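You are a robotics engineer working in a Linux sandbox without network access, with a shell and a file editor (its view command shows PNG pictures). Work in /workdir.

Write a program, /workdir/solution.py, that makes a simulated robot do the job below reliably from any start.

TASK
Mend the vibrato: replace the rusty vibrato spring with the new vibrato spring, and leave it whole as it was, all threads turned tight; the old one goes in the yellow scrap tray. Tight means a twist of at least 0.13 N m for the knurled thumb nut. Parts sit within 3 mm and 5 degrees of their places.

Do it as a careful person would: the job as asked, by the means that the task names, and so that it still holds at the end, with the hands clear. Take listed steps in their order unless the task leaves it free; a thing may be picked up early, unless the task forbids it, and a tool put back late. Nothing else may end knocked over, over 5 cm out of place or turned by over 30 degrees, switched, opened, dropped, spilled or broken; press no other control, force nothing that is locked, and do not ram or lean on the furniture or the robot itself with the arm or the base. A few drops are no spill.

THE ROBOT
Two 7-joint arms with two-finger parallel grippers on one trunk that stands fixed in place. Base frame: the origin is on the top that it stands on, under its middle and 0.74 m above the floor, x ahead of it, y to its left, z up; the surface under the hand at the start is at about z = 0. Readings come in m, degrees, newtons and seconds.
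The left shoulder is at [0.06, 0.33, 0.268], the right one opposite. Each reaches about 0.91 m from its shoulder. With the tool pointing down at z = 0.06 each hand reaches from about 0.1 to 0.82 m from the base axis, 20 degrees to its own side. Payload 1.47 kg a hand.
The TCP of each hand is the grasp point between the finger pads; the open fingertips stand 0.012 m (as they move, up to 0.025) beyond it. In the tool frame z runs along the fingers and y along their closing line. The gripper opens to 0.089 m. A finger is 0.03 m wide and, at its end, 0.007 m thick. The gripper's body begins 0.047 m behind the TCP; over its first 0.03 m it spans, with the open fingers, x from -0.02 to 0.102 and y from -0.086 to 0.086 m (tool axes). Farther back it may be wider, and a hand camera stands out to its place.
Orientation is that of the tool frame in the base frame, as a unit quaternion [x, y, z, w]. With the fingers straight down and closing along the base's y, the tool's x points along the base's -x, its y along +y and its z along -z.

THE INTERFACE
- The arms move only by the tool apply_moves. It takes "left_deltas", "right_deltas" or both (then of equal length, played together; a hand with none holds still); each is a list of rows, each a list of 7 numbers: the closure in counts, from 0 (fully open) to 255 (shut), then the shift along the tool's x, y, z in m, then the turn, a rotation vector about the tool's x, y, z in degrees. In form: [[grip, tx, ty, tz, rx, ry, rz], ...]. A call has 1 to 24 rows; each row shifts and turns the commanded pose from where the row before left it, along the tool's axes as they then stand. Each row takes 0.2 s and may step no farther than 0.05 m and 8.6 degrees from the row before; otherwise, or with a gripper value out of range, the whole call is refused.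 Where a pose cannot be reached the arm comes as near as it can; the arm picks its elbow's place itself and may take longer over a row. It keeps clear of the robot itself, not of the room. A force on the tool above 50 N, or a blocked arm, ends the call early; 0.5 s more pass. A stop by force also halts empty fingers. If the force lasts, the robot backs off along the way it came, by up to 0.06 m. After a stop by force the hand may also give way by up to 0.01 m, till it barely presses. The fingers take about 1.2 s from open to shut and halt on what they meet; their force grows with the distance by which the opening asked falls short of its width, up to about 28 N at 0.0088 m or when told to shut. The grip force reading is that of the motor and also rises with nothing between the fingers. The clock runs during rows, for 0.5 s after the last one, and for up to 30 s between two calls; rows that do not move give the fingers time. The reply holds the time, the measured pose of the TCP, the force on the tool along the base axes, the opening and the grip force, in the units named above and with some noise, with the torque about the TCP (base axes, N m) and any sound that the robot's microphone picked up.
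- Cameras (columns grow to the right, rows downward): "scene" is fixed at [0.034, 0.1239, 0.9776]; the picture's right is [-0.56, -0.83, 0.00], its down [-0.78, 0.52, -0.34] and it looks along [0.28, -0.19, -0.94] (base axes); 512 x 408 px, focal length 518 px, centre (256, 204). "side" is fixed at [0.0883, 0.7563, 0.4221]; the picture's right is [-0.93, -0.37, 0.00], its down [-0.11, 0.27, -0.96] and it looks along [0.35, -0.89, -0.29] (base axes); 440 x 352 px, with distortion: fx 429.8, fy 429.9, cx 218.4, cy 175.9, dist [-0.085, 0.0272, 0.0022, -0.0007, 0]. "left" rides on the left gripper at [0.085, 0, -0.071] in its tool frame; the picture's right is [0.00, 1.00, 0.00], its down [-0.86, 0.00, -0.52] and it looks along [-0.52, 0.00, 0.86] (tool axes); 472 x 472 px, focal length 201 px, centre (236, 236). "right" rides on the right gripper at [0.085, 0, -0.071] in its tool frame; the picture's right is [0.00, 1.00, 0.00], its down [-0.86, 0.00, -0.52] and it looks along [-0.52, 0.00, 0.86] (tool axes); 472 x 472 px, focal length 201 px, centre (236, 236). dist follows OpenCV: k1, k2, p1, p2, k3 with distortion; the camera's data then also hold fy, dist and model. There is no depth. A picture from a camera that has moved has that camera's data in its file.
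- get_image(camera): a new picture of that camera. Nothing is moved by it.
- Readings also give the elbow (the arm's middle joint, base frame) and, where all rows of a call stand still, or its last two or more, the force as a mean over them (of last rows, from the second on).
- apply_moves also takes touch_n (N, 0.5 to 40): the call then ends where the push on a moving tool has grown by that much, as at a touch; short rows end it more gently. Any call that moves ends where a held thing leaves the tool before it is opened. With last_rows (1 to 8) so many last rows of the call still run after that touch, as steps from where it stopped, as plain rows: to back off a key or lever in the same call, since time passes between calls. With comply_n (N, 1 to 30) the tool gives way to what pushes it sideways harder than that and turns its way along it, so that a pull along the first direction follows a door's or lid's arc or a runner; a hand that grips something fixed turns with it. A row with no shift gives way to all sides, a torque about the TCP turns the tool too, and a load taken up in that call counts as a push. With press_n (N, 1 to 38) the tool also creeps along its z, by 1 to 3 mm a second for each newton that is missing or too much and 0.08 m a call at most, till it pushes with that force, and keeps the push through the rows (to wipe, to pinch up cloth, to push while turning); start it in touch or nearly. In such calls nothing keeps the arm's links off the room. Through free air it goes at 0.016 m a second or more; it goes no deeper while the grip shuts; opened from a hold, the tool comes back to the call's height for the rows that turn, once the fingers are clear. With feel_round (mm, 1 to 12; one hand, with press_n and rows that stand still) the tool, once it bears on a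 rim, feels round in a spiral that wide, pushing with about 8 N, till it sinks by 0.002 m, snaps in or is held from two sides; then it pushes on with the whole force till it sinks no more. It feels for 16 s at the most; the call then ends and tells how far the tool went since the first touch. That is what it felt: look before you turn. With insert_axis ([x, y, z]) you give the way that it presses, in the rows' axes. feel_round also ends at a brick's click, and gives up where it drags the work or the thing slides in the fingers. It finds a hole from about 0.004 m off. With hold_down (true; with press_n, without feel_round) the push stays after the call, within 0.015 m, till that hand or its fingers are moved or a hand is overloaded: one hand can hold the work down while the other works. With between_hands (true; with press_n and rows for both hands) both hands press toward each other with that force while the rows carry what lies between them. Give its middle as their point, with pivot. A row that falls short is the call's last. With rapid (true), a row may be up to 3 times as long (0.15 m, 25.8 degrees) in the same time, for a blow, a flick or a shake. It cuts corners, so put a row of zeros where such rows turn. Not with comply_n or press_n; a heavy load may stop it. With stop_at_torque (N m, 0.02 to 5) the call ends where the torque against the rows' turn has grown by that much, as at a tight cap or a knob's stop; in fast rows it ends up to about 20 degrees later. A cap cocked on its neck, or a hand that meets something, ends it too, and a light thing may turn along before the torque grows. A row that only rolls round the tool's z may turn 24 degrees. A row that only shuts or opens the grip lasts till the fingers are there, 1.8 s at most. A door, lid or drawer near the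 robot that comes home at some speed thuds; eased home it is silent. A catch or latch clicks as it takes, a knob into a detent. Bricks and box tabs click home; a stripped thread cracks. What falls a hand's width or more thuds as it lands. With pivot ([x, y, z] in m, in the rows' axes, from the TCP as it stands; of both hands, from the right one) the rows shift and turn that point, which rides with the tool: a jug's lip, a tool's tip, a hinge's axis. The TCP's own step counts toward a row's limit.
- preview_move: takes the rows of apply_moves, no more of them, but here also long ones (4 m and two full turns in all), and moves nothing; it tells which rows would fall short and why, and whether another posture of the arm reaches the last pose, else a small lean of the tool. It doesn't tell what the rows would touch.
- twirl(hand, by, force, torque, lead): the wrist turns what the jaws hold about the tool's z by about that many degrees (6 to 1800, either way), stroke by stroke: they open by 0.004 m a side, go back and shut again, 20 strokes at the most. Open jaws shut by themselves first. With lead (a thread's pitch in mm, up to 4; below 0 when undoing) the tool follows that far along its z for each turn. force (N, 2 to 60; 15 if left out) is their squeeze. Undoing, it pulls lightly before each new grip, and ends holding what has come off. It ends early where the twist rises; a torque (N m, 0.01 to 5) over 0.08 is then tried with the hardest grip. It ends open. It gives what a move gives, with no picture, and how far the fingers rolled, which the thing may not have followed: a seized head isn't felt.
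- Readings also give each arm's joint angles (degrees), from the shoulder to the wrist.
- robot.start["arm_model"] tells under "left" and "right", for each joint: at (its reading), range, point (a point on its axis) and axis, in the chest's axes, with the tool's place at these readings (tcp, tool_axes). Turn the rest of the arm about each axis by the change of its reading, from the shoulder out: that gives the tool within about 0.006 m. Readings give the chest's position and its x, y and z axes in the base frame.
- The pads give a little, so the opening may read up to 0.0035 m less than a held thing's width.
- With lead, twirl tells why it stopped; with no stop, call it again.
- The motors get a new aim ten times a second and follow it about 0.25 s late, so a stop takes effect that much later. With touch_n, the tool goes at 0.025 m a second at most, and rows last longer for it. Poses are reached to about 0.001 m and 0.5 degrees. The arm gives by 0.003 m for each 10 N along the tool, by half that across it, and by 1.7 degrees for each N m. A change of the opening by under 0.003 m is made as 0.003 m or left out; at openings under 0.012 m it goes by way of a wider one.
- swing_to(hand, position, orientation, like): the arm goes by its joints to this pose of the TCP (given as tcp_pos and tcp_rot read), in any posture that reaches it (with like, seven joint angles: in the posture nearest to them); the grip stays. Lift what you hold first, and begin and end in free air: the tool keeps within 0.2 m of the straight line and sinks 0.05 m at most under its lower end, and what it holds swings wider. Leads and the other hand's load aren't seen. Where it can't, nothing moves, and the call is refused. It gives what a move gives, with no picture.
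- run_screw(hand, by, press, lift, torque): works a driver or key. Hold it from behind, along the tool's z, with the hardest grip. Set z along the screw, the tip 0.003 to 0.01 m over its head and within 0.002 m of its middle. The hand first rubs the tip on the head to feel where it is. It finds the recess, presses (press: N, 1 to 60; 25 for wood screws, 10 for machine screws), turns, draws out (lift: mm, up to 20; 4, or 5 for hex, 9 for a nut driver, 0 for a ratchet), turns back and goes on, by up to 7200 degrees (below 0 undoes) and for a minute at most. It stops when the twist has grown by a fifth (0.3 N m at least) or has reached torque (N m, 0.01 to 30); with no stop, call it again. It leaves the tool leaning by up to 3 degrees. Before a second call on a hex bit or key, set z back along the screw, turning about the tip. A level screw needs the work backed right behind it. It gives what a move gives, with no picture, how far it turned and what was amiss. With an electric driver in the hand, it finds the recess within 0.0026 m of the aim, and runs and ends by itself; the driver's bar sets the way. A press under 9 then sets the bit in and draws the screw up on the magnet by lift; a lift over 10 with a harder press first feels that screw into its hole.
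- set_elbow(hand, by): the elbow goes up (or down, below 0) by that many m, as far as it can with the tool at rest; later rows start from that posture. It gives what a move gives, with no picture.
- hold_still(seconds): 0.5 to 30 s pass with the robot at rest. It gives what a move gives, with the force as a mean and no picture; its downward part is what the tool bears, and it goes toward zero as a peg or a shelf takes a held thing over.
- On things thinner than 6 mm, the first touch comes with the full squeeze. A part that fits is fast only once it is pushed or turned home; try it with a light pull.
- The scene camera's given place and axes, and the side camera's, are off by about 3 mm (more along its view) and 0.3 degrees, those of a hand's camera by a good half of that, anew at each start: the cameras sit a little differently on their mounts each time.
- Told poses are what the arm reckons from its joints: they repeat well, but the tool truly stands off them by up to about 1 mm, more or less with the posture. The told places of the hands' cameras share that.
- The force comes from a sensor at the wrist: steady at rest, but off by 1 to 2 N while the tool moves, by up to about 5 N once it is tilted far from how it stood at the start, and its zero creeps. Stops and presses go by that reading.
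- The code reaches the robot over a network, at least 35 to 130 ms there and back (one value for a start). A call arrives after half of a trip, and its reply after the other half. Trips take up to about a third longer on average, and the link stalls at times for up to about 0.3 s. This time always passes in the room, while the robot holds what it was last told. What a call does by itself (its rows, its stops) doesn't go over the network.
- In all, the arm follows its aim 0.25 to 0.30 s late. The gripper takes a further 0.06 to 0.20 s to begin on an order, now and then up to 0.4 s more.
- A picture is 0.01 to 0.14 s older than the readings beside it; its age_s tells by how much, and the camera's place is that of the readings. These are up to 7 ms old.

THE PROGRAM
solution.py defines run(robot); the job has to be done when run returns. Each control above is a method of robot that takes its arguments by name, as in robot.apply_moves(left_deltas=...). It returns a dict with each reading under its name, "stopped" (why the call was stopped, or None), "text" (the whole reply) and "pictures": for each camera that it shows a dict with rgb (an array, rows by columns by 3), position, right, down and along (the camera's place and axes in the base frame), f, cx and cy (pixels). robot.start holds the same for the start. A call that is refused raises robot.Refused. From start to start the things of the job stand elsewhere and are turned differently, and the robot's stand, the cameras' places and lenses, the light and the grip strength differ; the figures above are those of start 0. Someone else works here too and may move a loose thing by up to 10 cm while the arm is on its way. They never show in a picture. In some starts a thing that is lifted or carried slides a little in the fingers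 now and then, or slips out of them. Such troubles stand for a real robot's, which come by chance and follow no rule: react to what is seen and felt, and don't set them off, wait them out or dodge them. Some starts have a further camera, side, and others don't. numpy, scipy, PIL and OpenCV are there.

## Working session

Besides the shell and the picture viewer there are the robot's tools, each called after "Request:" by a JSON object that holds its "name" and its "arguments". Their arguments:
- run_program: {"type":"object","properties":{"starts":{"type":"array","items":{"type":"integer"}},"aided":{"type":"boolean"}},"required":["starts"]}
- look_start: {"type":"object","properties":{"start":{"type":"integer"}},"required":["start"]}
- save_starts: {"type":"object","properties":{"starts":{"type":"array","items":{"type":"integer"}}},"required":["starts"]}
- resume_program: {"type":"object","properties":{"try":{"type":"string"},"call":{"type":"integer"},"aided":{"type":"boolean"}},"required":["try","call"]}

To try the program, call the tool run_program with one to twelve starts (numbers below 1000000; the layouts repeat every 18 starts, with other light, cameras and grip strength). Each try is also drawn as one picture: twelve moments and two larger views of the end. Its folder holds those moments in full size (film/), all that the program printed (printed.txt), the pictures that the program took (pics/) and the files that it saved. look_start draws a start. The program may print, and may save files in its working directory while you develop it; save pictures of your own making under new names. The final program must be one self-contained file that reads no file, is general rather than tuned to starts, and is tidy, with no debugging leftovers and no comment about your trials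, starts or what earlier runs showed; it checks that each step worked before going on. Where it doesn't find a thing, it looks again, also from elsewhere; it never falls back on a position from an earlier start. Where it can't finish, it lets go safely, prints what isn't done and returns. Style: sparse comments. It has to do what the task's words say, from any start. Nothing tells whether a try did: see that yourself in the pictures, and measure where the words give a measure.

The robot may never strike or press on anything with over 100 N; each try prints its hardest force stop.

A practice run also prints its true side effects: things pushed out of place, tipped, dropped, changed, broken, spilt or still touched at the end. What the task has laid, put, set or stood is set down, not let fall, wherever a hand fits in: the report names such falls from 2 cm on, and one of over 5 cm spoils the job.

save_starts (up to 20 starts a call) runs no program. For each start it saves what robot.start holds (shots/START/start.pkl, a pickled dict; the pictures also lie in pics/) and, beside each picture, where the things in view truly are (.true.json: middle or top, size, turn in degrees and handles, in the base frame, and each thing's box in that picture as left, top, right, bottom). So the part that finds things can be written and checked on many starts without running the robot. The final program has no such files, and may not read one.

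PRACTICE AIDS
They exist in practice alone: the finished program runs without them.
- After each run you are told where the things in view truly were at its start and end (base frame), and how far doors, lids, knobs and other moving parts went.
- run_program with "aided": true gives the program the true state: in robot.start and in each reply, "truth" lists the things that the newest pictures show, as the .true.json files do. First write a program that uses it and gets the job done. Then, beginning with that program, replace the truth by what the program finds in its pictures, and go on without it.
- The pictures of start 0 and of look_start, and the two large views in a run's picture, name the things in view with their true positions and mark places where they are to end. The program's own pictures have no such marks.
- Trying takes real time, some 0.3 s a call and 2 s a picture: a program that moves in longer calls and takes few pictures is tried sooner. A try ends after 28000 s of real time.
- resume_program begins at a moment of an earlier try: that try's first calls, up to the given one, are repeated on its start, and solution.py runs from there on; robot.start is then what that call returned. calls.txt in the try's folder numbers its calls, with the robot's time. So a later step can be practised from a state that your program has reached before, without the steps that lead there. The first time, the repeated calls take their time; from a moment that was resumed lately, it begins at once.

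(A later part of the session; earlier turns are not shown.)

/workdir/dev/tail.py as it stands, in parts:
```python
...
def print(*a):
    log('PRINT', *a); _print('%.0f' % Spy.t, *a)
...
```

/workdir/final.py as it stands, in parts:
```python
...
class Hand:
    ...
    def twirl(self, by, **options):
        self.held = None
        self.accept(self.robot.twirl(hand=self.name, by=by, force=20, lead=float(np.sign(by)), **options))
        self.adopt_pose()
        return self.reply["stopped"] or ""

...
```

```bash
cd /workdir && cat src/c_hand.py
```

```text
# ---------------------------------------------------------------- hands

def rows_between(start, turn, goal, closure, stride, arc):
    """Rows that lead from a position and rotation to a pose, turning by 'turn' about the vertical."""
    position, rotation = start
    rest = (rotation.inv() * Rotation.from_euler("z", -turn, degrees=True) * goal.rotation).as_rotvec()
    shift, angle = goal.position - position, abs(turn) + np.degrees(np.linalg.norm(rest))
    count = int(np.ceil(max(1, np.linalg.norm(shift) / stride, angle / arc)))
    stages = [Rotation.from_euler("z", turn * share, degrees=True) * rotation * Rotation.from_rotvec(rest * share)
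              for share in np.linspace(0, 1, count + 1)]
    return [[closure, *a.inv().apply(shift / count).tolist(), *(a.inv() * b).as_rotvec(degrees=True).tolist()]
            for a, b in zip(stages, stages[1:])]


def gripper_points(opening):
    """Points on the outside of the gripper, in the tool frame."""
    half = opening / 2
    fingers = [(x, side * (half + out), z) for x in np.linspace(-0.015, 0.015, 5) for side in (-1, 1)
               for out, z in ((0, TIP), (0.009, TIP), (0.016, 0.012), (0.024, -0.015), (0.04, -0.035))]
    fingers += [(0, side * (half - 0.004), TIP) for side in (-1, 1)]
    body = [(x, y, z) for y in np.linspace(-0.05, 0.05, 9)
            for x, z in ((-0.022, -0.047), (0.022, -0.047), (-0.045, -0.1))]
    camera = [(x, y, -0.047) for x in np.linspace(0.04, 0.105, 7) for y in (-0.02, -0.007, 0.007, 0.02)]
    return np.array(fingers + body + camera + [(-0.06, 0, -0.2)])


class Hand:
    def __init__(self, robot, name):
        self.robot, self.name, self.side = robot, name, 1 if name == "left" else -1
        self.column = flat(robot.start["arm_model"][name]["point"][0])
        self.lens_error = np.zeros(3)
        self.closure, self.resting = 0, False
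        self.held = self.lost = self.offset = None
        self.width = self.upright_tilt = self.handle = self.roll = 0.0
        self.reply = robot.start
        self.adopt_pose()

    def reading(self, key):
        return np.array(self.reply[f"{self.name}_{key}"])

    @property
    def position(self):
        return self.reading("tcp_pos")

    @property
    def rotation(self):
        return Rotation.from_quat(self.reading("tcp_rot"))

    @property
    def load(self):
        return -self.reading("contact_force")[2]

    def easy_yaw(self, point):
        """The yaw at which the wrist is in the middle of its range."""
        return self.side * 180 + bearing(point - self.column)

    def pose(self, position, yaw, tilt=0.0):
        easy = self.easy_yaw(position)
        return Pose(np.array(position, float), easy + wrap(yaw - easy), tilt)

    def adopt_pose(self):
        """Takes the measured pose as the commanded one."""
        self.aim = (self.position, self.rotation)
        rough = self.easy_yaw(self.position) + self.side * self.reading("joint angles")[6]
        yaw = rough + wrap(bearing(self.rotation.apply([0, 1, 0])) - 90 - rough)
        ahead = self.rotation.apply([0, 0, 1])
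        self.goal = Pose(self.position, yaw, float(np.degrees(np.arctan2(ahead @ direction(yaw), -ahead[2]))))

    def accept(self, reply):
        self.reply, self.resting = reply, False
        if self.held and ("left the tool" in (reply["stopped"] or "") or self.reading("opening") < self.width - 0.004):
            self.lost, self.held = self.held, None
            self.adopt_pose()
            raise Setback(f"the {self.lost.name} slipped out of the fingers")
        return reply["stopped"]

    def play(self, rows, **options):
        return self.accept(self.robot.apply_moves(**{f"{self.name}_deltas": rows}, **options))

    def move(self, goal, stride=0.04, **options):
        """Moves in a straight line; tells whether something stopped it."""
        rows = rows_between(self.aim, goal.yaw - self.goal.yaw, goal, self.closure, stride, 8.4)
        for first in range(0, len(rows), 24):
            if self.play(rows[first:first + 24], **options):
                self.adopt_pose()
                return True
        error, twist = self.position - goal.position, (goal.rotation.inv() * self.rotation).as_rotvec()
        if np.linalg.norm(error) > 0.002 or np.linalg.norm(twist) > 0.03:
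            self.adopt_pose()
        else:
            self.aim = (goal.position + 0.3 * error, goal.rotation * Rotation.from_rotvec(0.3 * twist))
            self.goal = goal
        return False

    def reach(self, goal, tolerance=0.003, stride=0.04):
        for _ in range(3):
            if self.move(goal, stride):
                raise Setback(f"the {self.name} hand was stopped: {self.reply['stopped']}")
            if gap(self.position, goal.position) < tolerance and abs(self.position[2] - goal.position[2]) < 0.002:
                return
        if np.linalg.norm(self.position - goal.position) > 0.003:
            raise Setback(f"the {self.name} hand fell short")

    def rise(self, z=CRUISE_Z, stride=0.02):
        if self.position[2] < z - 0.003:
            self.move(self.goal.at_height(z), stride)

    def route(self, goal):
        """Poses on the way to a goal at cruising height, round the arm's own column."""
        start, way = flat(self.goal.position), flat(goal.position - self.goal.position)
        share = (self.column - start) @ way / (way @ way + 1e-9)
        outward = start + share * way - self.column
        if 0.1 < share < 0.9 and np.linalg.norm(outward) < 0.2:
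            point = self.column + 0.25 * direction(np.clip(bearing(outward), -60, 60))
            z = max(self.goal.position[2], goal.position[2])
            return [Pose(flat(point, z), (self.goal.yaw + goal.yaw) / 2, goal.tilt), goal]
        return [goal]

    def travel(self, goal):
        self.rise()
        for stage in self.route(goal):
            self.reach(stage)
        if not goal.tilt:
            self.straighten()

    def straighten(self):
        """Raises the elbow again where it has sagged."""
        if self.reading("elbow")[2] < 0.44:
            self.accept(self.robot.set_elbow(hand=self.name, by=0.2))

    def can_reach(self, goal):
        start, yaw, rows = self.aim, self.goal.yaw, []
        risen = self.goal.at_height(max(CRUISE_Z, self.goal.position[2]))
        for stage in [risen, *self.route(goal.at_height(CRUISE_Z)), goal]:
            rows += rows_between(start, stage.yaw - yaw, stage, self.closure, 0.3, 45)
            start, yaw = (stage.position, stage.rotation), stage.yaw
        return "short" not in self.robot.preview_move(**{f"{self.name}_deltas": rows[:24]})["text"]

    def lower(self, goal, force=3.0):
        """Goes down gently to a pose; tells whether it touched something first."""
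        return self.move(goal, 0.002, touch_n=force)

    def approach(self, goal, margin):
        """Comes straight down by touch, the last 'margin' of the way gently."""
        over = goal.at_height(min(goal.position[2] + margin, CRUISE_Z))
        return self.move(over, 0.005, touch_n=3) or self.lower(goal)

    def set_opening(self, opening, wait=True):
        self.closure = float(np.interp(opening, [0, 0.008, 0.0188, 0.03, 0.054, 0.0888], [255, 230, 200, 170, 100, 0]))
        if wait:
            self.play([[self.closure, 0, 0, 0, 0, 0, 0]])

    def grip(self, part, centre, upright_tilt=0.0):
        self.set_opening(part.squeeze)
        self.width = self.reading("opening")
        if not (0.007 if part is ARM else 2 * part.radius - 0.003) < self.width < 2 * part.radius + 0.008:
            raise Setback(f"the grip missed the {part.name}")
        self.held, self.upright_tilt, self.roll = part, upright_tilt, 0.0
        self.offset = self.rotation.inv().apply(centre - self.position) * [1, 0, 1]

    def lift(self, unloaded):
        """Lifts the gripped part a little, and puts it back if something heavier comes with it."""
        part, down = self.held, self.goal
        for height in (0.008, 0.02):
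            self.move(down.at_height(down.position[2] + height), 0.004)
            if self.load > unloaded + 1.8:
                self.lower(down)
                self.release()
                raise Setback(f"the {part.name} is caught")

    def release(self):
        self.held = None
        self.set_opening(self.reading("opening") + 0.012)

    def shift(self, vector, stride=0.01):
        self.reach(Pose(self.goal.position + vector, self.goal.yaw, self.goal.tilt), stride=stride)

    def carrying(self, centre, yaw, tilt=0.0):
        """The pose that brings the middle of the held part to a point."""
        return self.pose(centre - Pose(centre, yaw, tilt).rotation.apply(self.offset), yaw, tilt)

    def wipe(self, vector):
        """Moves sideways while pressing down lightly."""
        self.move(Pose(self.goal.position + vector, self.goal.yaw, self.goal.tilt), 0.001, press_n=4)
        self.adopt_pose()

    def feel_for_hole(self):
        self.play([[self.closure, 0, 0, 0, 0, 0, 0]] * 2, press_n=8, feel_round=4)
        self.adopt_pose()

    def twirl(self, by, **options):
        self.held = None
        self.accept(self.robot.twirl(hand=self.name, by=by, force=20, lead=float(np.sign(by)), **options))
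        self.adopt_pose()
        return self.reply["stopped"] or ""

    def look(self):
        view = View(self.robot.get_image(camera=self.name)["pictures"][self.name])
        view.eye -= self.rotation.apply(self.lens_error)
        return view

    def resting_pose(self):
        return self.pose([0.3, 0.45 * self.side, 0.3], 150 * self.side)

    def swing(self, goal, posture):
        self.accept(self.robot.swing_to(hand=self.name, position=goal.position.tolist(),
                                        orientation=goal.rotation.as_quat().tolist(), like=posture))
        self.adopt_pose()

    def unfold(self):
        """Swings the arm to its resting place, in a plain posture."""
        self.swing(self.resting_pose(), [-20, -45, 0, 135, 0, 88, -10])
        self.resting = True

    def rest(self):
        if not self.resting:
            self.rise(0.17, 0.04)
            for stage in self.route(self.resting_pose()):
                self.move(stage)
            if gap(self.position, self.resting_pose().position) > 0.03:
                self.unfold()
            self.straighten()
            self.resting = True
```

Request:
{"name": "run_program", "arguments": {"starts": [136,137,138,139,140,141,142,143,144,145,146,147], "aided": false}}

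```text
start 136: the program ran to its end; ended at 709 s after 252 calls; force stops 0; side effects: none; picture: runs/059_start136/film.png
truly, at the start (base frame, m): new vibrato spring middle [0.193, -0.119, 0.011], turned 90.0 degrees; vibrato arm middle [0.282, 0.123, 0.066], turned -90.0 degrees; fibre washer middle [0.282, 0.08, 0.072], turned -90.0 degrees; knurled thumb nut middle [0.282, 0.08, 0.079], turned -90.0 degrees; rusty vibrato spring middle [0.282, 0.08, 0.048], turned -90.0 degrees; scrap tray top [0.303, -0.155, 0.016], turned -90.0 degrees; vibrato leaflet middle [0.612, 0.127, 0.133], turned -91.0 degrees; yellow scrap tray middle [0.303, -0.155, 0.024], turned -90.0 degrees; vibrato tailpiece middle [0.318, 0.08, 0.048], turned -90.0 degrees; grey work board middle [0.333, 0.09, 0.012], turned -90.0 degrees
truly, at the end (base frame, m): new vibrato spring middle [0.282, 0.08, 0.048], turned 165.0 degrees; vibrato arm middle [0.282, 0.124, 0.066], turned -91.0 degrees; fibre washer middle [0.282, 0.08, 0.072], turned -91.0 degrees; knurled thumb nut middle [0.282, 0.08, 0.079], turned 56.0 degrees; rusty vibrato spring middle [0.303, -0.154, 0.029], turned -90.0 degrees; scrap tray top [0.303, -0.155, 0.016], turned -90.0 degrees; polishing cloth middle [0.196, -0.48, 0.018], its own corners [[0.13, -0.416, 0.001], [0.101, -0.496, 0.023], [0.252, -0.476, 0.001], [0.221, -0.374, 0.001]], 25% lying open; yellow scrap tray middle [0.303, -0.155, 0.024], turned -90.0 degrees; folded red t-shirt middle [0.172, -0.742, 0.029], turned -89.0 degrees; folded red t-shirt middle [0.179, -0.739, 0.009], turned -91.0 degrees
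Setback: the grip missed the thumb nut.
The vibrato is mended.

start 137: the program ran to its end; ended at 696 s after 239 calls; force stops 0; side effects: none; picture: runs/059_start137/film.png
truly, at the start (base frame, m): new vibrato spring middle [0.211, -0.093, 0.013], turned -34.0 degrees; vibrato arm middle [0.282, 0.123, 0.066], turned -90.0 degrees; fibre washer middle [0.282, 0.08, 0.072], turned -90.0 degrees; knurled thumb nut middle [0.282, 0.08, 0.079], turned -90.0 degrees; rusty vibrato spring middle [0.282, 0.08, 0.048], turned -90.0 degrees; scrap tray top [0.303, -0.155, 0.016], turned -90.0 degrees; yellow scrap tray middle [0.303, -0.155, 0.024], turned -90.0 degrees; vibrato tailpiece middle [0.318, 0.08, 0.048], turned -90.0 degrees; grey work board middle [0.333, 0.09, 0.012], turned -90.0 degrees; vibrato leaflet middle [0.602, 0.119, 0.133], turned -81.0 degrees
truly, at the end (base frame, m): new vibrato spring middle [0.281, 0.081, 0.048], turned 56.0 degrees; vibrato arm middle [0.281, 0.123, 0.066], turned -90.0 degrees; fibre washer middle [0.281, 0.08, 0.072], turned -91.0 degrees; knurled thumb nut middle [0.281, 0.081, 0.079], turned 78.0 degrees; rusty vibrato spring middle [0.303, -0.155, 0.029], turned -90.0 degrees; scrap tray top [0.303, -0.155, 0.016], turned -90.0 degrees; polishing cloth middle [0.196, -0.48, 0.018], its own corners [[0.13, -0.416, 0.001], [0.102, -0.496, 0.023], [0.252, -0.476, 0.001], [0.221, -0.374, 0.001]], 25% lying open; yellow scrap tray middle [0.303, -0.155, 0.024], turned -90.0 degrees; folded red t-shirt middle [0.172, -0.742, 0.029], turned -89.0 degrees; folded red t-shirt middle [0.179, -0.739, 0.009], turned -91.0 degrees
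The vibrato is mended.

start 138: the program ran to its end; ended at 660 s after 209 calls; force stops 0; side effects: none; picture: runs/059_start138/film.png
truly, at the start (base frame, m): new vibrato spring middle [0.194, -0.117, 0.013], turned -28.0 degrees; vibrato arm middle [0.282, 0.123, 0.066], turned -90.0 degrees; fibre washer middle [0.282, 0.08, 0.072], turned -90.0 degrees; knurled thumb nut middle [0.282, 0.08, 0.079], turned -90.0 degrees; rusty vibrato spring middle [0.282, 0.08, 0.048], turned -90.0 degrees; scrap tray top [0.303, -0.155, 0.016], turned -90.0 degrees; yellow scrap tray middle [0.303, -0.155, 0.024], turned -90.0 degrees; vibrato leaflet middle [0.616, 0.095, 0.133], turned -89.0 degrees; vibrato tailpiece middle [0.318, 0.08, 0.048], turned -90.0 degrees; grey work board middle [0.333, 0.09, 0.012], turned -90.0 degrees
truly, at the end (base frame, m): new vibrato spring middle [0.282, 0.081, 0.048], turned -27.0 degrees; vibrato arm middle [0.282, 0.123, 0.066], turned -90.0 degrees; fibre washer middle [0.282, 0.08, 0.072], turned -90.0 degrees; knurled thumb nut middle [0.282, 0.08, 0.079], turned 55.0 degrees; rusty vibrato spring middle [0.302, -0.153, 0.029], turned -90.0 degrees; scrap tray top [0.303, -0.155, 0.016], turned -90.0 degrees; polishing cloth middle [0.196, -0.48, 0.018], its own corners [[0.13, -0.416, 0.001], [0.102, -0.496, 0.023], [0.252, -0.476, 0.001], [0.221, -0.374, 0.001]], 25% lying open; yellow scrap tray middle [0.303, -0.155, 0.024], turned -90.0 degrees; folded red t-shirt middle [0.172, -0.742, 0.029], turned -89.0 degrees; folded red t-shirt middle [0.179, -0.739, 0.009], turned -91.0 degrees
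The vibrato is mended.

start 139: the program ran to its end; ended at 643 s after 219 calls; force stops 0; side effects: none; picture: runs/059_start139/film.png
truly, at the start (base frame, m): new vibrato spring middle [0.233, -0.084, 0.025], turned -43.0 degrees; vibrato arm middle [0.282, 0.123, 0.066], turned -90.0 degrees; fibre washer middle [0.282, 0.08, 0.072], turned -90.0 degrees; knurled thumb nut middle [0.282, 0.08, 0.079], turned -90.0 degrees; rusty vibrato spring middle [0.282, 0.08, 0.048], turned -90.0 degrees; scrap tray top [0.303, -0.155, 0.016], turned -90.0 degrees; vibrato tailpiece middle [0.318, 0.08, 0.048], turned -90.0 degrees; yellow scrap tray middle [0.303, -0.155, 0.024], turned -90.0 degrees; grey work board middle [0.333, 0.09, 0.012], turned -90.0 degrees; vibrato leaflet middle [0.603, -0.011, 0.133], turned -88.0 degrees
truly, at the end (base frame, m): new vibrato spring middle [0.282, 0.081, 0.048], turned -43.0 degrees; vibrato arm middle [0.283, 0.124, 0.066], turned -91.0 degrees; fibre washer middle [0.283, 0.081, 0.072], turned -91.0 degrees; knurled thumb nut middle [0.282, 0.081, 0.079], turned 77.0 degrees; rusty vibrato spring middle [0.304, -0.155, 0.029], turned -90.0 degrees; scrap tray top [0.303, -0.155, 0.016], turned -90.0 degrees; polishing cloth middle [0.196, -0.48, 0.018], its own corners [[0.13, -0.416, 0.001], [0.102, -0.496, 0.023], [0.252, -0.476, 0.001], [0.221, -0.374, 0.001]], 25% lying open; yellow scrap tray middle [0.303, -0.155, 0.024], turned -90.0 degrees; folded red t-shirt middle [0.172, -0.742, 0.029], turned -89.0 degrees; folded red t-shirt middle [0.179, -0.739, 0.009], turned -91.0 degrees
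Setback: the vibrato arm slipped out of the fingers.
The vibrato is mended.

start 140: the program ran to its end; ended at 664 s after 207 calls; force stops 0; side effects: none; picture: runs/059_start140/film.png
truly, at the start (base frame, m): new vibrato spring middle [0.334, -0.171, 0.025], turned 41.0 degrees; vibrato arm middle [0.282, 0.023, 0.066], turned -90.0 degrees; fibre washer middle [0.282, -0.02, 0.072], turned -90.0 degrees; knurled thumb nut middle [0.282, -0.02, 0.079], turned -90.0 degrees; rusty vibrato spring middle [0.282, -0.02, 0.048], turned -90.0 degrees; scrap tray top [0.303, -0.255, 0.016], turned -90.0 degrees; yellow scrap tray middle [0.303, -0.255, 0.024], turned -90.0 degrees; vibrato tailpiece middle [0.318, -0.02, 0.048], turned -90.0 degrees; vibrato leaflet middle [0.615, 0.023, 0.133], turned -91.0 degrees; grey work board middle [0.333, -0.01, 0.012], turned -90.0 degrees; polishing cloth middle [0.196, -0.58, 0.018], its own corners [[0.13, -0.516, 0.001], [0.101, -0.596, 0.023], [0.252, -0.576, 0.001], [0.221, -0.474, 0.001]], 25% lying open
truly, at the end (base frame, m): new vibrato spring middle [0.282, -0.02, 0.048], turned 41.0 degrees; vibrato arm middle [0.282, 0.024, 0.066], turned -90.0 degrees; fibre washer middle [0.282, -0.02, 0.072], turned -91.0 degrees; knurled thumb nut middle [0.282, -0.019, 0.079], turned -104.0 degrees; rusty vibrato spring middle [0.303, -0.255, 0.029], turned -90.0 degrees; scrap tray top [0.303, -0.255, 0.016], turned -90.0 degrees; polishing cloth middle [0.196, -0.58, 0.018], its own corners [[0.13, -0.516, 0.001], [0.101, -0.596, 0.023], [0.252, -0.576, 0.001], [0.221, -0.474, 0.001]], 25% lying open; yellow scrap tray middle [0.303, -0.255, 0.024], turned -90.0 degrees
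The vibrato is mended.

start 141: the program ran to its end; ended at 650 s after 205 calls; force stops 0; side effects: none; picture: runs/059_start141/film.png
truly, at the start (base frame, m): new vibrato spring middle [0.273, -0.065, 0.025], turned -90.0 degrees; vibrato arm middle [0.282, 0.123, 0.066], turned -90.0 degrees; fibre washer middle [0.282, 0.08, 0.072], turned -90.0 degrees; knurled thumb nut middle [0.282, 0.08, 0.079], turned -90.0 degrees; rusty vibrato spring middle [0.282, 0.08, 0.048], turned -90.0 degrees; scrap tray top [0.258, -0.163, 0.016], turned -116.0 degrees; vibrato leaflet middle [0.625, 0.103, 0.133], turned -88.0 degrees; vibrato tailpiece middle [0.318, 0.08, 0.048], turned -90.0 degrees; grey work board middle [0.333, 0.09, 0.012], turned -90.0 degrees; yellow scrap tray middle [0.258, -0.163, 0.024], turned -116.0 degrees
truly, at the end (base frame, m): new vibrato spring middle [0.281, 0.082, 0.048], turned -89.0 degrees; vibrato arm middle [0.282, 0.123, 0.066], turned -91.0 degrees; fibre washer middle [0.281, 0.08, 0.072], turned -90.0 degrees; knurled thumb nut middle [0.282, 0.081, 0.079], turned 77.0 degrees; rusty vibrato spring middle [0.258, -0.162, 0.029], turned -90.0 degrees; scrap tray top [0.258, -0.163, 0.016], turned -116.0 degrees; polishing cloth middle [0.196, -0.48, 0.018], its own corners [[0.13, -0.416, 0.001], [0.102, -0.496, 0.023], [0.252, -0.476, 0.001], [0.221, -0.374, 0.001]], 25% lying open; yellow scrap tray middle [0.258, -0.163, 0.024], turned -116.0 degrees; folded red t-shirt middle [0.172, -0.742, 0.029], turned -89.0 degrees; folded red t-shirt middle [0.179, -0.739, 0.009], turned -91.0 degrees
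The vibrato is mended.

start 142: the program ran to its end; ended at 705 s after 236 calls; force stops 0; side effects: none; picture: runs/059_start142/film.png
truly, at the start (base frame, m): new vibrato spring middle [0.347, -0.078, 0.025], turned 136.0 degrees; vibrato arm middle [0.282, 0.123, 0.066], turned -90.0 degrees; fibre washer middle [0.282, 0.08, 0.072], turned -90.0 degrees; knurled thumb nut middle [0.282, 0.08, 0.079], turned -90.0 degrees; rusty vibrato spring middle [0.282, 0.08, 0.048], turned -90.0 degrees; scrap tray top [0.235, -0.153, 0.016], turned 153.0 degrees; vibrato tailpiece middle [0.318, 0.08, 0.048], turned -90.0 degrees; grey work board middle [0.333, 0.09, 0.012], turned -90.0 degrees; vibrato leaflet middle [0.619, 0.096, 0.133], turned -87.0 degrees; yellow scrap tray middle [0.235, -0.153, 0.024], turned 153.0 degrees
truly, at the end (base frame, m): new vibrato spring middle [0.28, 0.08, 0.048], turned 139.0 degrees; vibrato arm middle [0.282, 0.124, 0.066], turned -90.0 degrees; fibre washer middle [0.282, 0.08, 0.072], turned -90.0 degrees; knurled thumb nut middle [0.281, 0.081, 0.079], turned 76.0 degrees; rusty vibrato spring middle [0.235, -0.154, 0.029], turned -91.0 degrees; scrap tray top [0.235, -0.153, 0.016], turned 153.0 degrees; polishing cloth middle [0.196, -0.48, 0.018], its own corners [[0.13, -0.416, 0.001], [0.102, -0.496, 0.023], [0.252, -0.476, 0.001], [0.221, -0.374, 0.001]], 25% lying open; yellow scrap tray middle [0.235, -0.153, 0.024], turned 153.0 degrees; folded red t-shirt middle [0.172, -0.742, 0.029], turned -89.0 degrees; folded red t-shirt middle [0.179, -0.739, 0.009], turned -91.0 degrees
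Setback: the thumb nut slipped out of the fingers.
The vibrato is mended.

start 143: the program ran to its end; ended at 669 s after 228 calls; force stops 0; side effects: none; picture: runs/059_start143/film.png
truly, at the start (base frame, m): new vibrato spring middle [0.193, -0.138, 0.011], turned 88.0 degrees; vibrato arm middle [0.282, 0.123, 0.066], turned -90.0 degrees; fibre washer middle [0.282, 0.08, 0.072], turned -90.0 degrees; knurled thumb nut middle [0.282, 0.08, 0.079], turned -90.0 degrees; rusty vibrato spring middle [0.282, 0.08, 0.048], turned -90.0 degrees; scrap tray top [0.303, -0.155, 0.016], turned -90.0 degrees; vibrato leaflet middle [0.606, 0.084, 0.133], turned -93.0 degrees; vibrato tailpiece middle [0.318, 0.08, 0.048], turned -90.0 degrees; grey work board middle [0.333, 0.09, 0.012], turned -90.0 degrees; yellow scrap tray middle [0.303, -0.155, 0.024], turned -90.0 degrees
truly, at the end (base frame, m): new vibrato spring middle [0.281, 0.081, 0.048], turned -167.0 degrees; vibrato arm middle [0.283, 0.124, 0.066], turned -91.0 degrees; fibre washer middle [0.282, 0.08, 0.072], turned -90.0 degrees; knurled thumb nut middle [0.282, 0.081, 0.079], turned 77.0 degrees; rusty vibrato spring middle [0.305, -0.155, 0.029], turned -90.0 degrees; scrap tray top [0.303, -0.155, 0.016], turned -90.0 degrees; polishing cloth middle [0.196, -0.48, 0.018], its own corners [[0.13, -0.416, 0.001], [0.102, -0.496, 0.023], [0.252, -0.476, 0.001], [0.221, -0.374, 0.001]], 25% lying open; yellow scrap tray middle [0.303, -0.155, 0.024], turned -90.0 degrees; folded red t-shirt middle [0.172, -0.742, 0.029], turned -89.0 degrees; folded red t-shirt middle [0.179, -0.739, 0.009], turned -91.0 degrees
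The vibrato is mended.

start 144: the program ran to its end; ended at 682 s after 223 calls; force stops 0; side effects: none; picture: runs/059_start144/film.png
truly, at the start (base frame, m): new vibrato spring middle [0.208, -0.142, 0.013], turned -145.0 degrees; vibrato arm middle [0.282, 0.073, 0.066], turned -90.0 degrees; fibre washer middle [0.282, 0.03, 0.072], turned -90.0 degrees; knurled thumb nut middle [0.282, 0.03, 0.079], turned -90.0 degrees; scrap tray top [0.303, -0.205, 0.016], turned -90.0 degrees; vibrato tailpiece middle [0.318, 0.03, 0.048], turned -90.0 degrees; grey work board middle [0.333, 0.04, 0.012], turned -90.0 degrees; vibrato leaflet middle [0.608, 0.068, 0.133], turned -85.0 degrees; yellow scrap tray middle [0.303, -0.205, 0.024], turned -90.0 degrees
truly, at the end (base frame, m): new vibrato spring middle [0.282, 0.03, 0.048], turned -54.0 degrees; vibrato arm middle [0.281, 0.073, 0.066], turned -90.0 degrees; fibre washer middle [0.281, 0.029, 0.072], turned -90.0 degrees; knurled thumb nut middle [0.281, 0.03, 0.079], turned 19.0 degrees; rusty vibrato spring middle [0.304, -0.205, 0.029], turned -90.0 degrees; scrap tray top [0.303, -0.205, 0.016], turned -90.0 degrees; polishing cloth middle [0.196, -0.53, 0.018], its own corners [[0.13, -0.466, 0.001], [0.102, -0.546, 0.023], [0.252, -0.526, 0.001], [0.221, -0.424, 0.001]], 25% lying open; yellow scrap tray middle [0.303, -0.205, 0.024], turned -90.0 degrees
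The vibrato is mended.

start 145: the program ran to its end; ended at 653 s after 212 calls; force stops 0; side effects: none; picture: runs/059_start145/film.png
truly, at the start (base frame, m): new vibrato spring middle [0.126, -0.115, 0.013], turned -8.0 degrees; vibrato arm middle [0.232, 0.073, 0.066], turned -90.0 degrees; fibre washer middle [0.232, 0.03, 0.072], turned -90.0 degrees; knurled thumb nut middle [0.232, 0.03, 0.079], turned -90.0 degrees; rusty vibrato spring middle [0.232, 0.03, 0.048], turned -90.0 degrees; scrap tray top [0.253, -0.205, 0.016], turned -90.0 degrees; vibrato leaflet middle [0.568, 0.077, 0.133], turned -89.0 degrees; vibrato tailpiece middle [0.268, 0.03, 0.048], turned -90.0 degrees; grey work board middle [0.283, 0.04, 0.012], turned -90.0 degrees; yellow scrap tray middle [0.253, -0.205, 0.024], turned -90.0 degrees
truly, at the end (base frame, m): new vibrato spring middle [0.232, 0.032, 0.048], turned -9.0 degrees; vibrato arm middle [0.232, 0.074, 0.066], turned -90.0 degrees; fibre washer middle [0.231, 0.031, 0.072], turned -91.0 degrees; knurled thumb nut middle [0.232, 0.031, 0.079], turned 75.0 degrees; rusty vibrato spring middle [0.254, -0.205, 0.029], turned -100.0 degrees; scrap tray top [0.253, -0.204, 0.016], turned -90.0 degrees; polishing cloth middle [0.146, -0.53, 0.018], its own corners [[0.08, -0.466, 0.001], [0.052, -0.546, 0.023], [0.202, -0.526, 0.001], [0.171, -0.424, 0.001]], 25% lying open; yellow scrap tray middle [0.253, -0.204, 0.024], turned -90.0 degrees
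The vibrato is mended.

start 146: the program ran to its end; ended at 653 s after 209 calls; force stops 0; side effects: none; picture: runs/059_start146/film.png
truly, at the start (base frame, m): new vibrato spring middle [0.296, -0.081, 0.025], turned -116.0 degrees; vibrato arm middle [0.282, 0.123, 0.066], turned -90.0 degrees; fibre washer middle [0.282, 0.08, 0.072], turned -90.0 degrees; knurled thumb nut middle [0.282, 0.08, 0.079], turned -90.0 degrees; rusty vibrato spring middle [0.282, 0.08, 0.048], turned -90.0 degrees; scrap tray top [0.303, -0.155, 0.016], turned -90.0 degrees; vibrato tailpiece middle [0.318, 0.08, 0.048], turned -90.0 degrees; grey work board middle [0.333, 0.09, 0.012], turned -90.0 degrees; yellow scrap tray middle [0.303, -0.155, 0.024], turned -90.0 degrees; vibrato leaflet middle [0.623, 0.118, 0.133], turned -91.0 degrees
truly, at the end (base frame, m): new vibrato spring middle [0.282, 0.081, 0.048], turned -116.0 degrees; vibrato arm middle [0.282, 0.124, 0.066], turned -90.0 degrees; fibre washer middle [0.282, 0.08, 0.072], turned -90.0 degrees; knurled thumb nut middle [0.282, 0.08, 0.079], turned 74.0 degrees; rusty vibrato spring middle [0.303, -0.154, 0.029], turned -90.0 degrees; scrap tray top [0.303, -0.155, 0.016], turned -90.0 degrees; polishing cloth middle [0.196, -0.48, 0.018], its own corners [[0.13, -0.416, 0.001], [0.102, -0.496, 0.023], [0.252, -0.476, 0.001], [0.221, -0.374, 0.001]], 25% lying open; yellow scrap tray middle [0.303, -0.155, 0.024], turned -90.0 degrees; folded red t-shirt middle [0.172, -0.742, 0.029], turned -89.0 degrees; folded red t-shirt middle [0.179, -0.739, 0.009], turned -91.0 degrees
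The vibrato is mended.

start 147: the program ran to its end; ended at 643 s after 202 calls; force stops 0; side effects: none; picture: runs/059_start147/film.png
truly, at the start (base frame, m): new vibrato spring middle [0.236, -0.175, 0.025], turned 178.0 degrees; vibrato arm middle [0.232, 0.023, 0.066], turned -90.0 degrees; fibre washer middle [0.232, -0.02, 0.072], turned -90.0 degrees; knurled thumb nut middle [0.232, -0.02, 0.079], turned -90.0 degrees; rusty vibrato spring middle [0.232, -0.02, 0.048], turned -90.0 degrees; scrap tray top [0.253, -0.255, 0.016], turned -90.0 degrees; vibrato leaflet middle [0.555, 0.027, 0.133], turned -90.0 degrees; yellow scrap tray middle [0.253, -0.255, 0.024], turned -90.0 degrees; vibrato tailpiece middle [0.268, -0.02, 0.048], turned -90.0 degrees; grey work board middle [0.283, -0.01, 0.012], turned -90.0 degrees; polishing cloth middle [0.146, -0.58, 0.018], its own corners [[0.08, -0.516, 0.001], [0.051, -0.596, 0.023], [0.202, -0.576, 0.001], [0.171, -0.474, 0.001]], 25% lying open
truly, at the end (base frame, m): new vibrato spring middle [0.233, -0.019, 0.048], turned 177.0 degrees; vibrato arm middle [0.233, 0.024, 0.066], turned -91.0 degrees; fibre washer middle [0.232, -0.02, 0.072], turned -90.0 degrees; knurled thumb nut middle [0.232, -0.019, 0.079], turned -103.0 degrees; rusty vibrato spring middle [0.254, -0.256, 0.029], turned -89.0 degrees; scrap tray top [0.253, -0.255, 0.016], turned -90.0 degrees; yellow scrap tray middle [0.253, -0.255, 0.024], turned -90.0 degrees; polishing cloth middle [0.146, -0.58, 0.018], its own corners [[0.08, -0.516, 0.001], [0.051, -0.596, 0.023], [0.202, -0.576, 0.001], [0.171, -0.474, 0.001]], 25% lying open
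The vibrato is mended.
```

```bash
cd /workdir && ls dev; grep -l -E "0\.13" dev/*.py; grep -n "def tighten" -A48 src/d_job.py; tail -22 runs/059_start144/calls.txt; echo; tail -18 runs/059_start146/calls.txt
```

```text
_state.py
base.py
br.sh
br2.sh
build.sh
cal.pkl
cand_055.py
col.py
crops.py
e1.py
e2.py
e3.py
e4.py
e5.py
e6.py
e7.py
ed.py
good_016.py
good_035.py
good_039.py
hand0.py
lib.py
lying.pkl
m1.py
m_drop.py
m_drop2.py
m_fault.py
m_spring.py
maps.py
mont.py
o1.py
o2.py
pm.py
show.py
src_050
st.sh
t1.py
t10.py
t11.py
t12.py
t13.py
t14.py
t15.py
t16.py
t17.py
t18.py
t19.py
t2.py
t20.py
t21.py
t22.py
t23.py
t24.py
t25.py
t26.py
t27.py
t28.py
t29.py
t3.py
t4.py
t5.py
t6.py
t7.py
t8.py
t9.py
tail.py
tri.py
dev/cand_055.py
dev/e3.py
dev/e5.py
dev/e6.py
dev/good_016.py
dev/good_035.py
dev/good_039.py
dev/t11.py
dev/t8.py
509:    def tighten(self, hand):
510-        above_washer = WASHER.top + TIP + 0.0045
511-        for _ in range(4):
512-            if "torque" in hand.twirl(1500, torque=0.2):
513-                return True
514-            hand.move(hand.goal.at_height(max(hand.position[2], above_washer)))
515-        return False
516-
517-    # ---- steps
518-
519-    def recover(self):
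520-        for hand in self.hands:
521-            if hand.held:
522-                self.let_go(hand)
523-            elif hand.position[2] < CRUISE_Z - 0.01 and hand.reading("opening") > 0.015 and hand.closure > 180:
524-                hand.release()
525-            if hand.lost:
526-                part, hand.lost = hand.lost, None
527-                below = Sighting(flat(hand.position, BOARD_Z), 0, hand.goal.yaw + hand.handle)
528-                self.loose[part] = self.on_stud(part) if gap(hand.position, self.block.origin) < 0.004 else below
529-                self.fallen[part] = 0
530-            hand.rise()
531-
532-    def let_go(self, hand):
533-        part = hand.held
534-        with suppress(Setback):
535-            hand.lower(hand.goal.at_height(0.015))
536-            hand.release()
537-        hand.lost = part
538-
539-    def prepare(self, _, swap):
540-        for hand in self.hands if swap else self.hands[::-1]:
541-            if not hand.resting:
542-                hand.unfold()
543-        self.find_block()
544-        for hand in self.hands:
545-            self.calibrate(self.use(hand))
546-        self.find_tray()
547-        self.prepared = True
548-
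549-    def hold(self, part, swap):
550-        """Takes a part that is to come off, from the stud or from where it fell."""
551-        if part in self.stack:
552-            hand = self.hand_for((part is OLD_SPRING and self.tray or self.block).origin, swap)
553-            self.take_from_stud(hand, part)
554-        else:
555-            hand, seen = self.expose(part, swap)
556-            self.grasp(hand, part, seen)
557-        return hand
202 500.1 s apply_moves
203 501.4 s apply_moves
204 503.7 s apply_moves
205 505.3 s apply_moves
206 505.4 s get_image
207 506.4 s apply_moves
208 507.4 s apply_moves
209 509.4 s apply_moves
210 571.6 s twirl
211 573.1 s apply_moves
212 633.7 s twirl
213 635.2 s apply_moves
214 670.0 s twirl
215 671.1 s apply_moves
216 672.2 s apply_moves
217 672.3 s get_image
218 674.2 s apply_moves
219 675.1 s apply_moves
220 676.7 s apply_moves
221 677.8 s apply_moves
222 678.7 s apply_moves
223 681.8 s apply_moves

192 481.4 s get_image
193 482.2 s apply_moves
194 483.2 s apply_moves
195 485.3 s apply_moves
196 546.4 s twirl
197 547.7 s apply_moves
198 607.0 s twirl
199 608.3 s apply_moves
200 641.4 s twirl
201 642.4 s apply_moves
202 644.3 s apply_moves
203 644.4 s get_image
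204 646.1 s apply_moves
205 646.9 s apply_moves
206 648.4 s apply_moves
207 649.4 s apply_moves
208 650.2 s apply_moves
209 653.0 s apply_moves
```

```bash
cd /workdir && cat > solution.py <<'E'
def run(robot):
    def nut():
        r = robot.get_image(camera='left')
        return [(t['centre'], t['yaw']) for t in r.get('truth', []) if 'nut' in t['name']]
    print('after the program:', robot.start['stopped'], nut())
    for q in (0.13, 0.16, 0.19, 0.24):
        r = robot.twirl(hand='left', by=60, force=20, lead=1.0, torque=q)
        print(q, r['stopped'], [l for l in r['text'].split('\n') if 'rolled' in l], nut())
E
```

```text
(no output)
```

Request:
{"name": "resume_program", "arguments": {"try": "runs/059_start144", "call": 214, "aided": true}}

```text
start 144: the program ran to its end; ended at 718 s after 9 calls; force stops 0; side effects: none; picture: runs/060_start144/film.png
truly, at the start (base frame, m): new vibrato spring middle [0.208, -0.142, 0.013], turned -145.0 degrees; vibrato arm middle [0.282, 0.073, 0.066], turned -90.0 degrees; fibre washer middle [0.282, 0.03, 0.072], turned -90.0 degrees; knurled thumb nut middle [0.282, 0.03, 0.079], turned -90.0 degrees; scrap tray top [0.303, -0.205, 0.016], turned -90.0 degrees; vibrato tailpiece middle [0.318, 0.03, 0.048], turned -90.0 degrees; grey work board middle [0.333, 0.04, 0.012], turned -90.0 degrees; vibrato leaflet middle [0.608, 0.068, 0.133], turned -85.0 degrees; yellow scrap tray middle [0.303, -0.205, 0.024], turned -90.0 degrees
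truly, at the end (base frame, m): new vibrato spring middle [0.282, 0.031, 0.048], turned -55.0 degrees; vibrato arm middle [0.282, 0.074, 0.066], turned -91.0 degrees; fibre washer middle [0.281, 0.03, 0.072], turned -91.0 degrees; knurled thumb nut middle [0.282, 0.03, 0.079], turned 16.0 degrees; rusty vibrato spring middle [0.304, -0.205, 0.029], turned -90.0 degrees; scrap tray top [0.303, -0.205, 0.016], turned -90.0 degrees; vibrato tailpiece middle [0.318, 0.03, 0.048], turned -91.0 degrees; grey work board middle [0.333, 0.04, 0.012], turned -90.0 degrees; yellow scrap tray middle [0.303, -0.205, 0.024], turned -90.0 degrees; polishing cloth middle [0.196, -0.53, 0.018], its own corners [[0.13, -0.466, 0.001], [0.102, -0.546, 0.023], [0.252, -0.526, 0.001], [0.221, -0.424, 0.001]], 25% lying open; vibrato leaflet middle [0.608, 0.068, 0.133], turned -85.0 degrees
after the program: the twist at the wrist rose to the torque asked for [([0.281, 0.03, 0.079], 19.0)]
0.13 the twist at the wrist rose to the torque asked for ['fingers rolled: 0.0'] [([0.281, 0.03, 0.079], 18.0)]
0.16 the twist at the wrist rose to the torque asked for ['fingers rolled: 0.0'] [([0.282, 0.03, 0.079], 18.0)]
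0.19 the twist at the wrist rose to the torque asked for ['fingers rolled: 0.0'] [([0.282, 0.03, 0.079], 17.0)]
0.24 the twist at the wrist rose to the torque asked for ['fingers rolled: 0.0'] [([0.282, 0.03, 0.079], 16.0)]
```

```bash
cd /workdir && cp dev/cand_055.py solution.py && md5sum solution.py && cmp solution.py runs/059_start144/solution.py && echo same-as-tested
```

```text
a0b3ba953bbd0a14bce6bcbae58f1318  solution.py
same-as-tested
```

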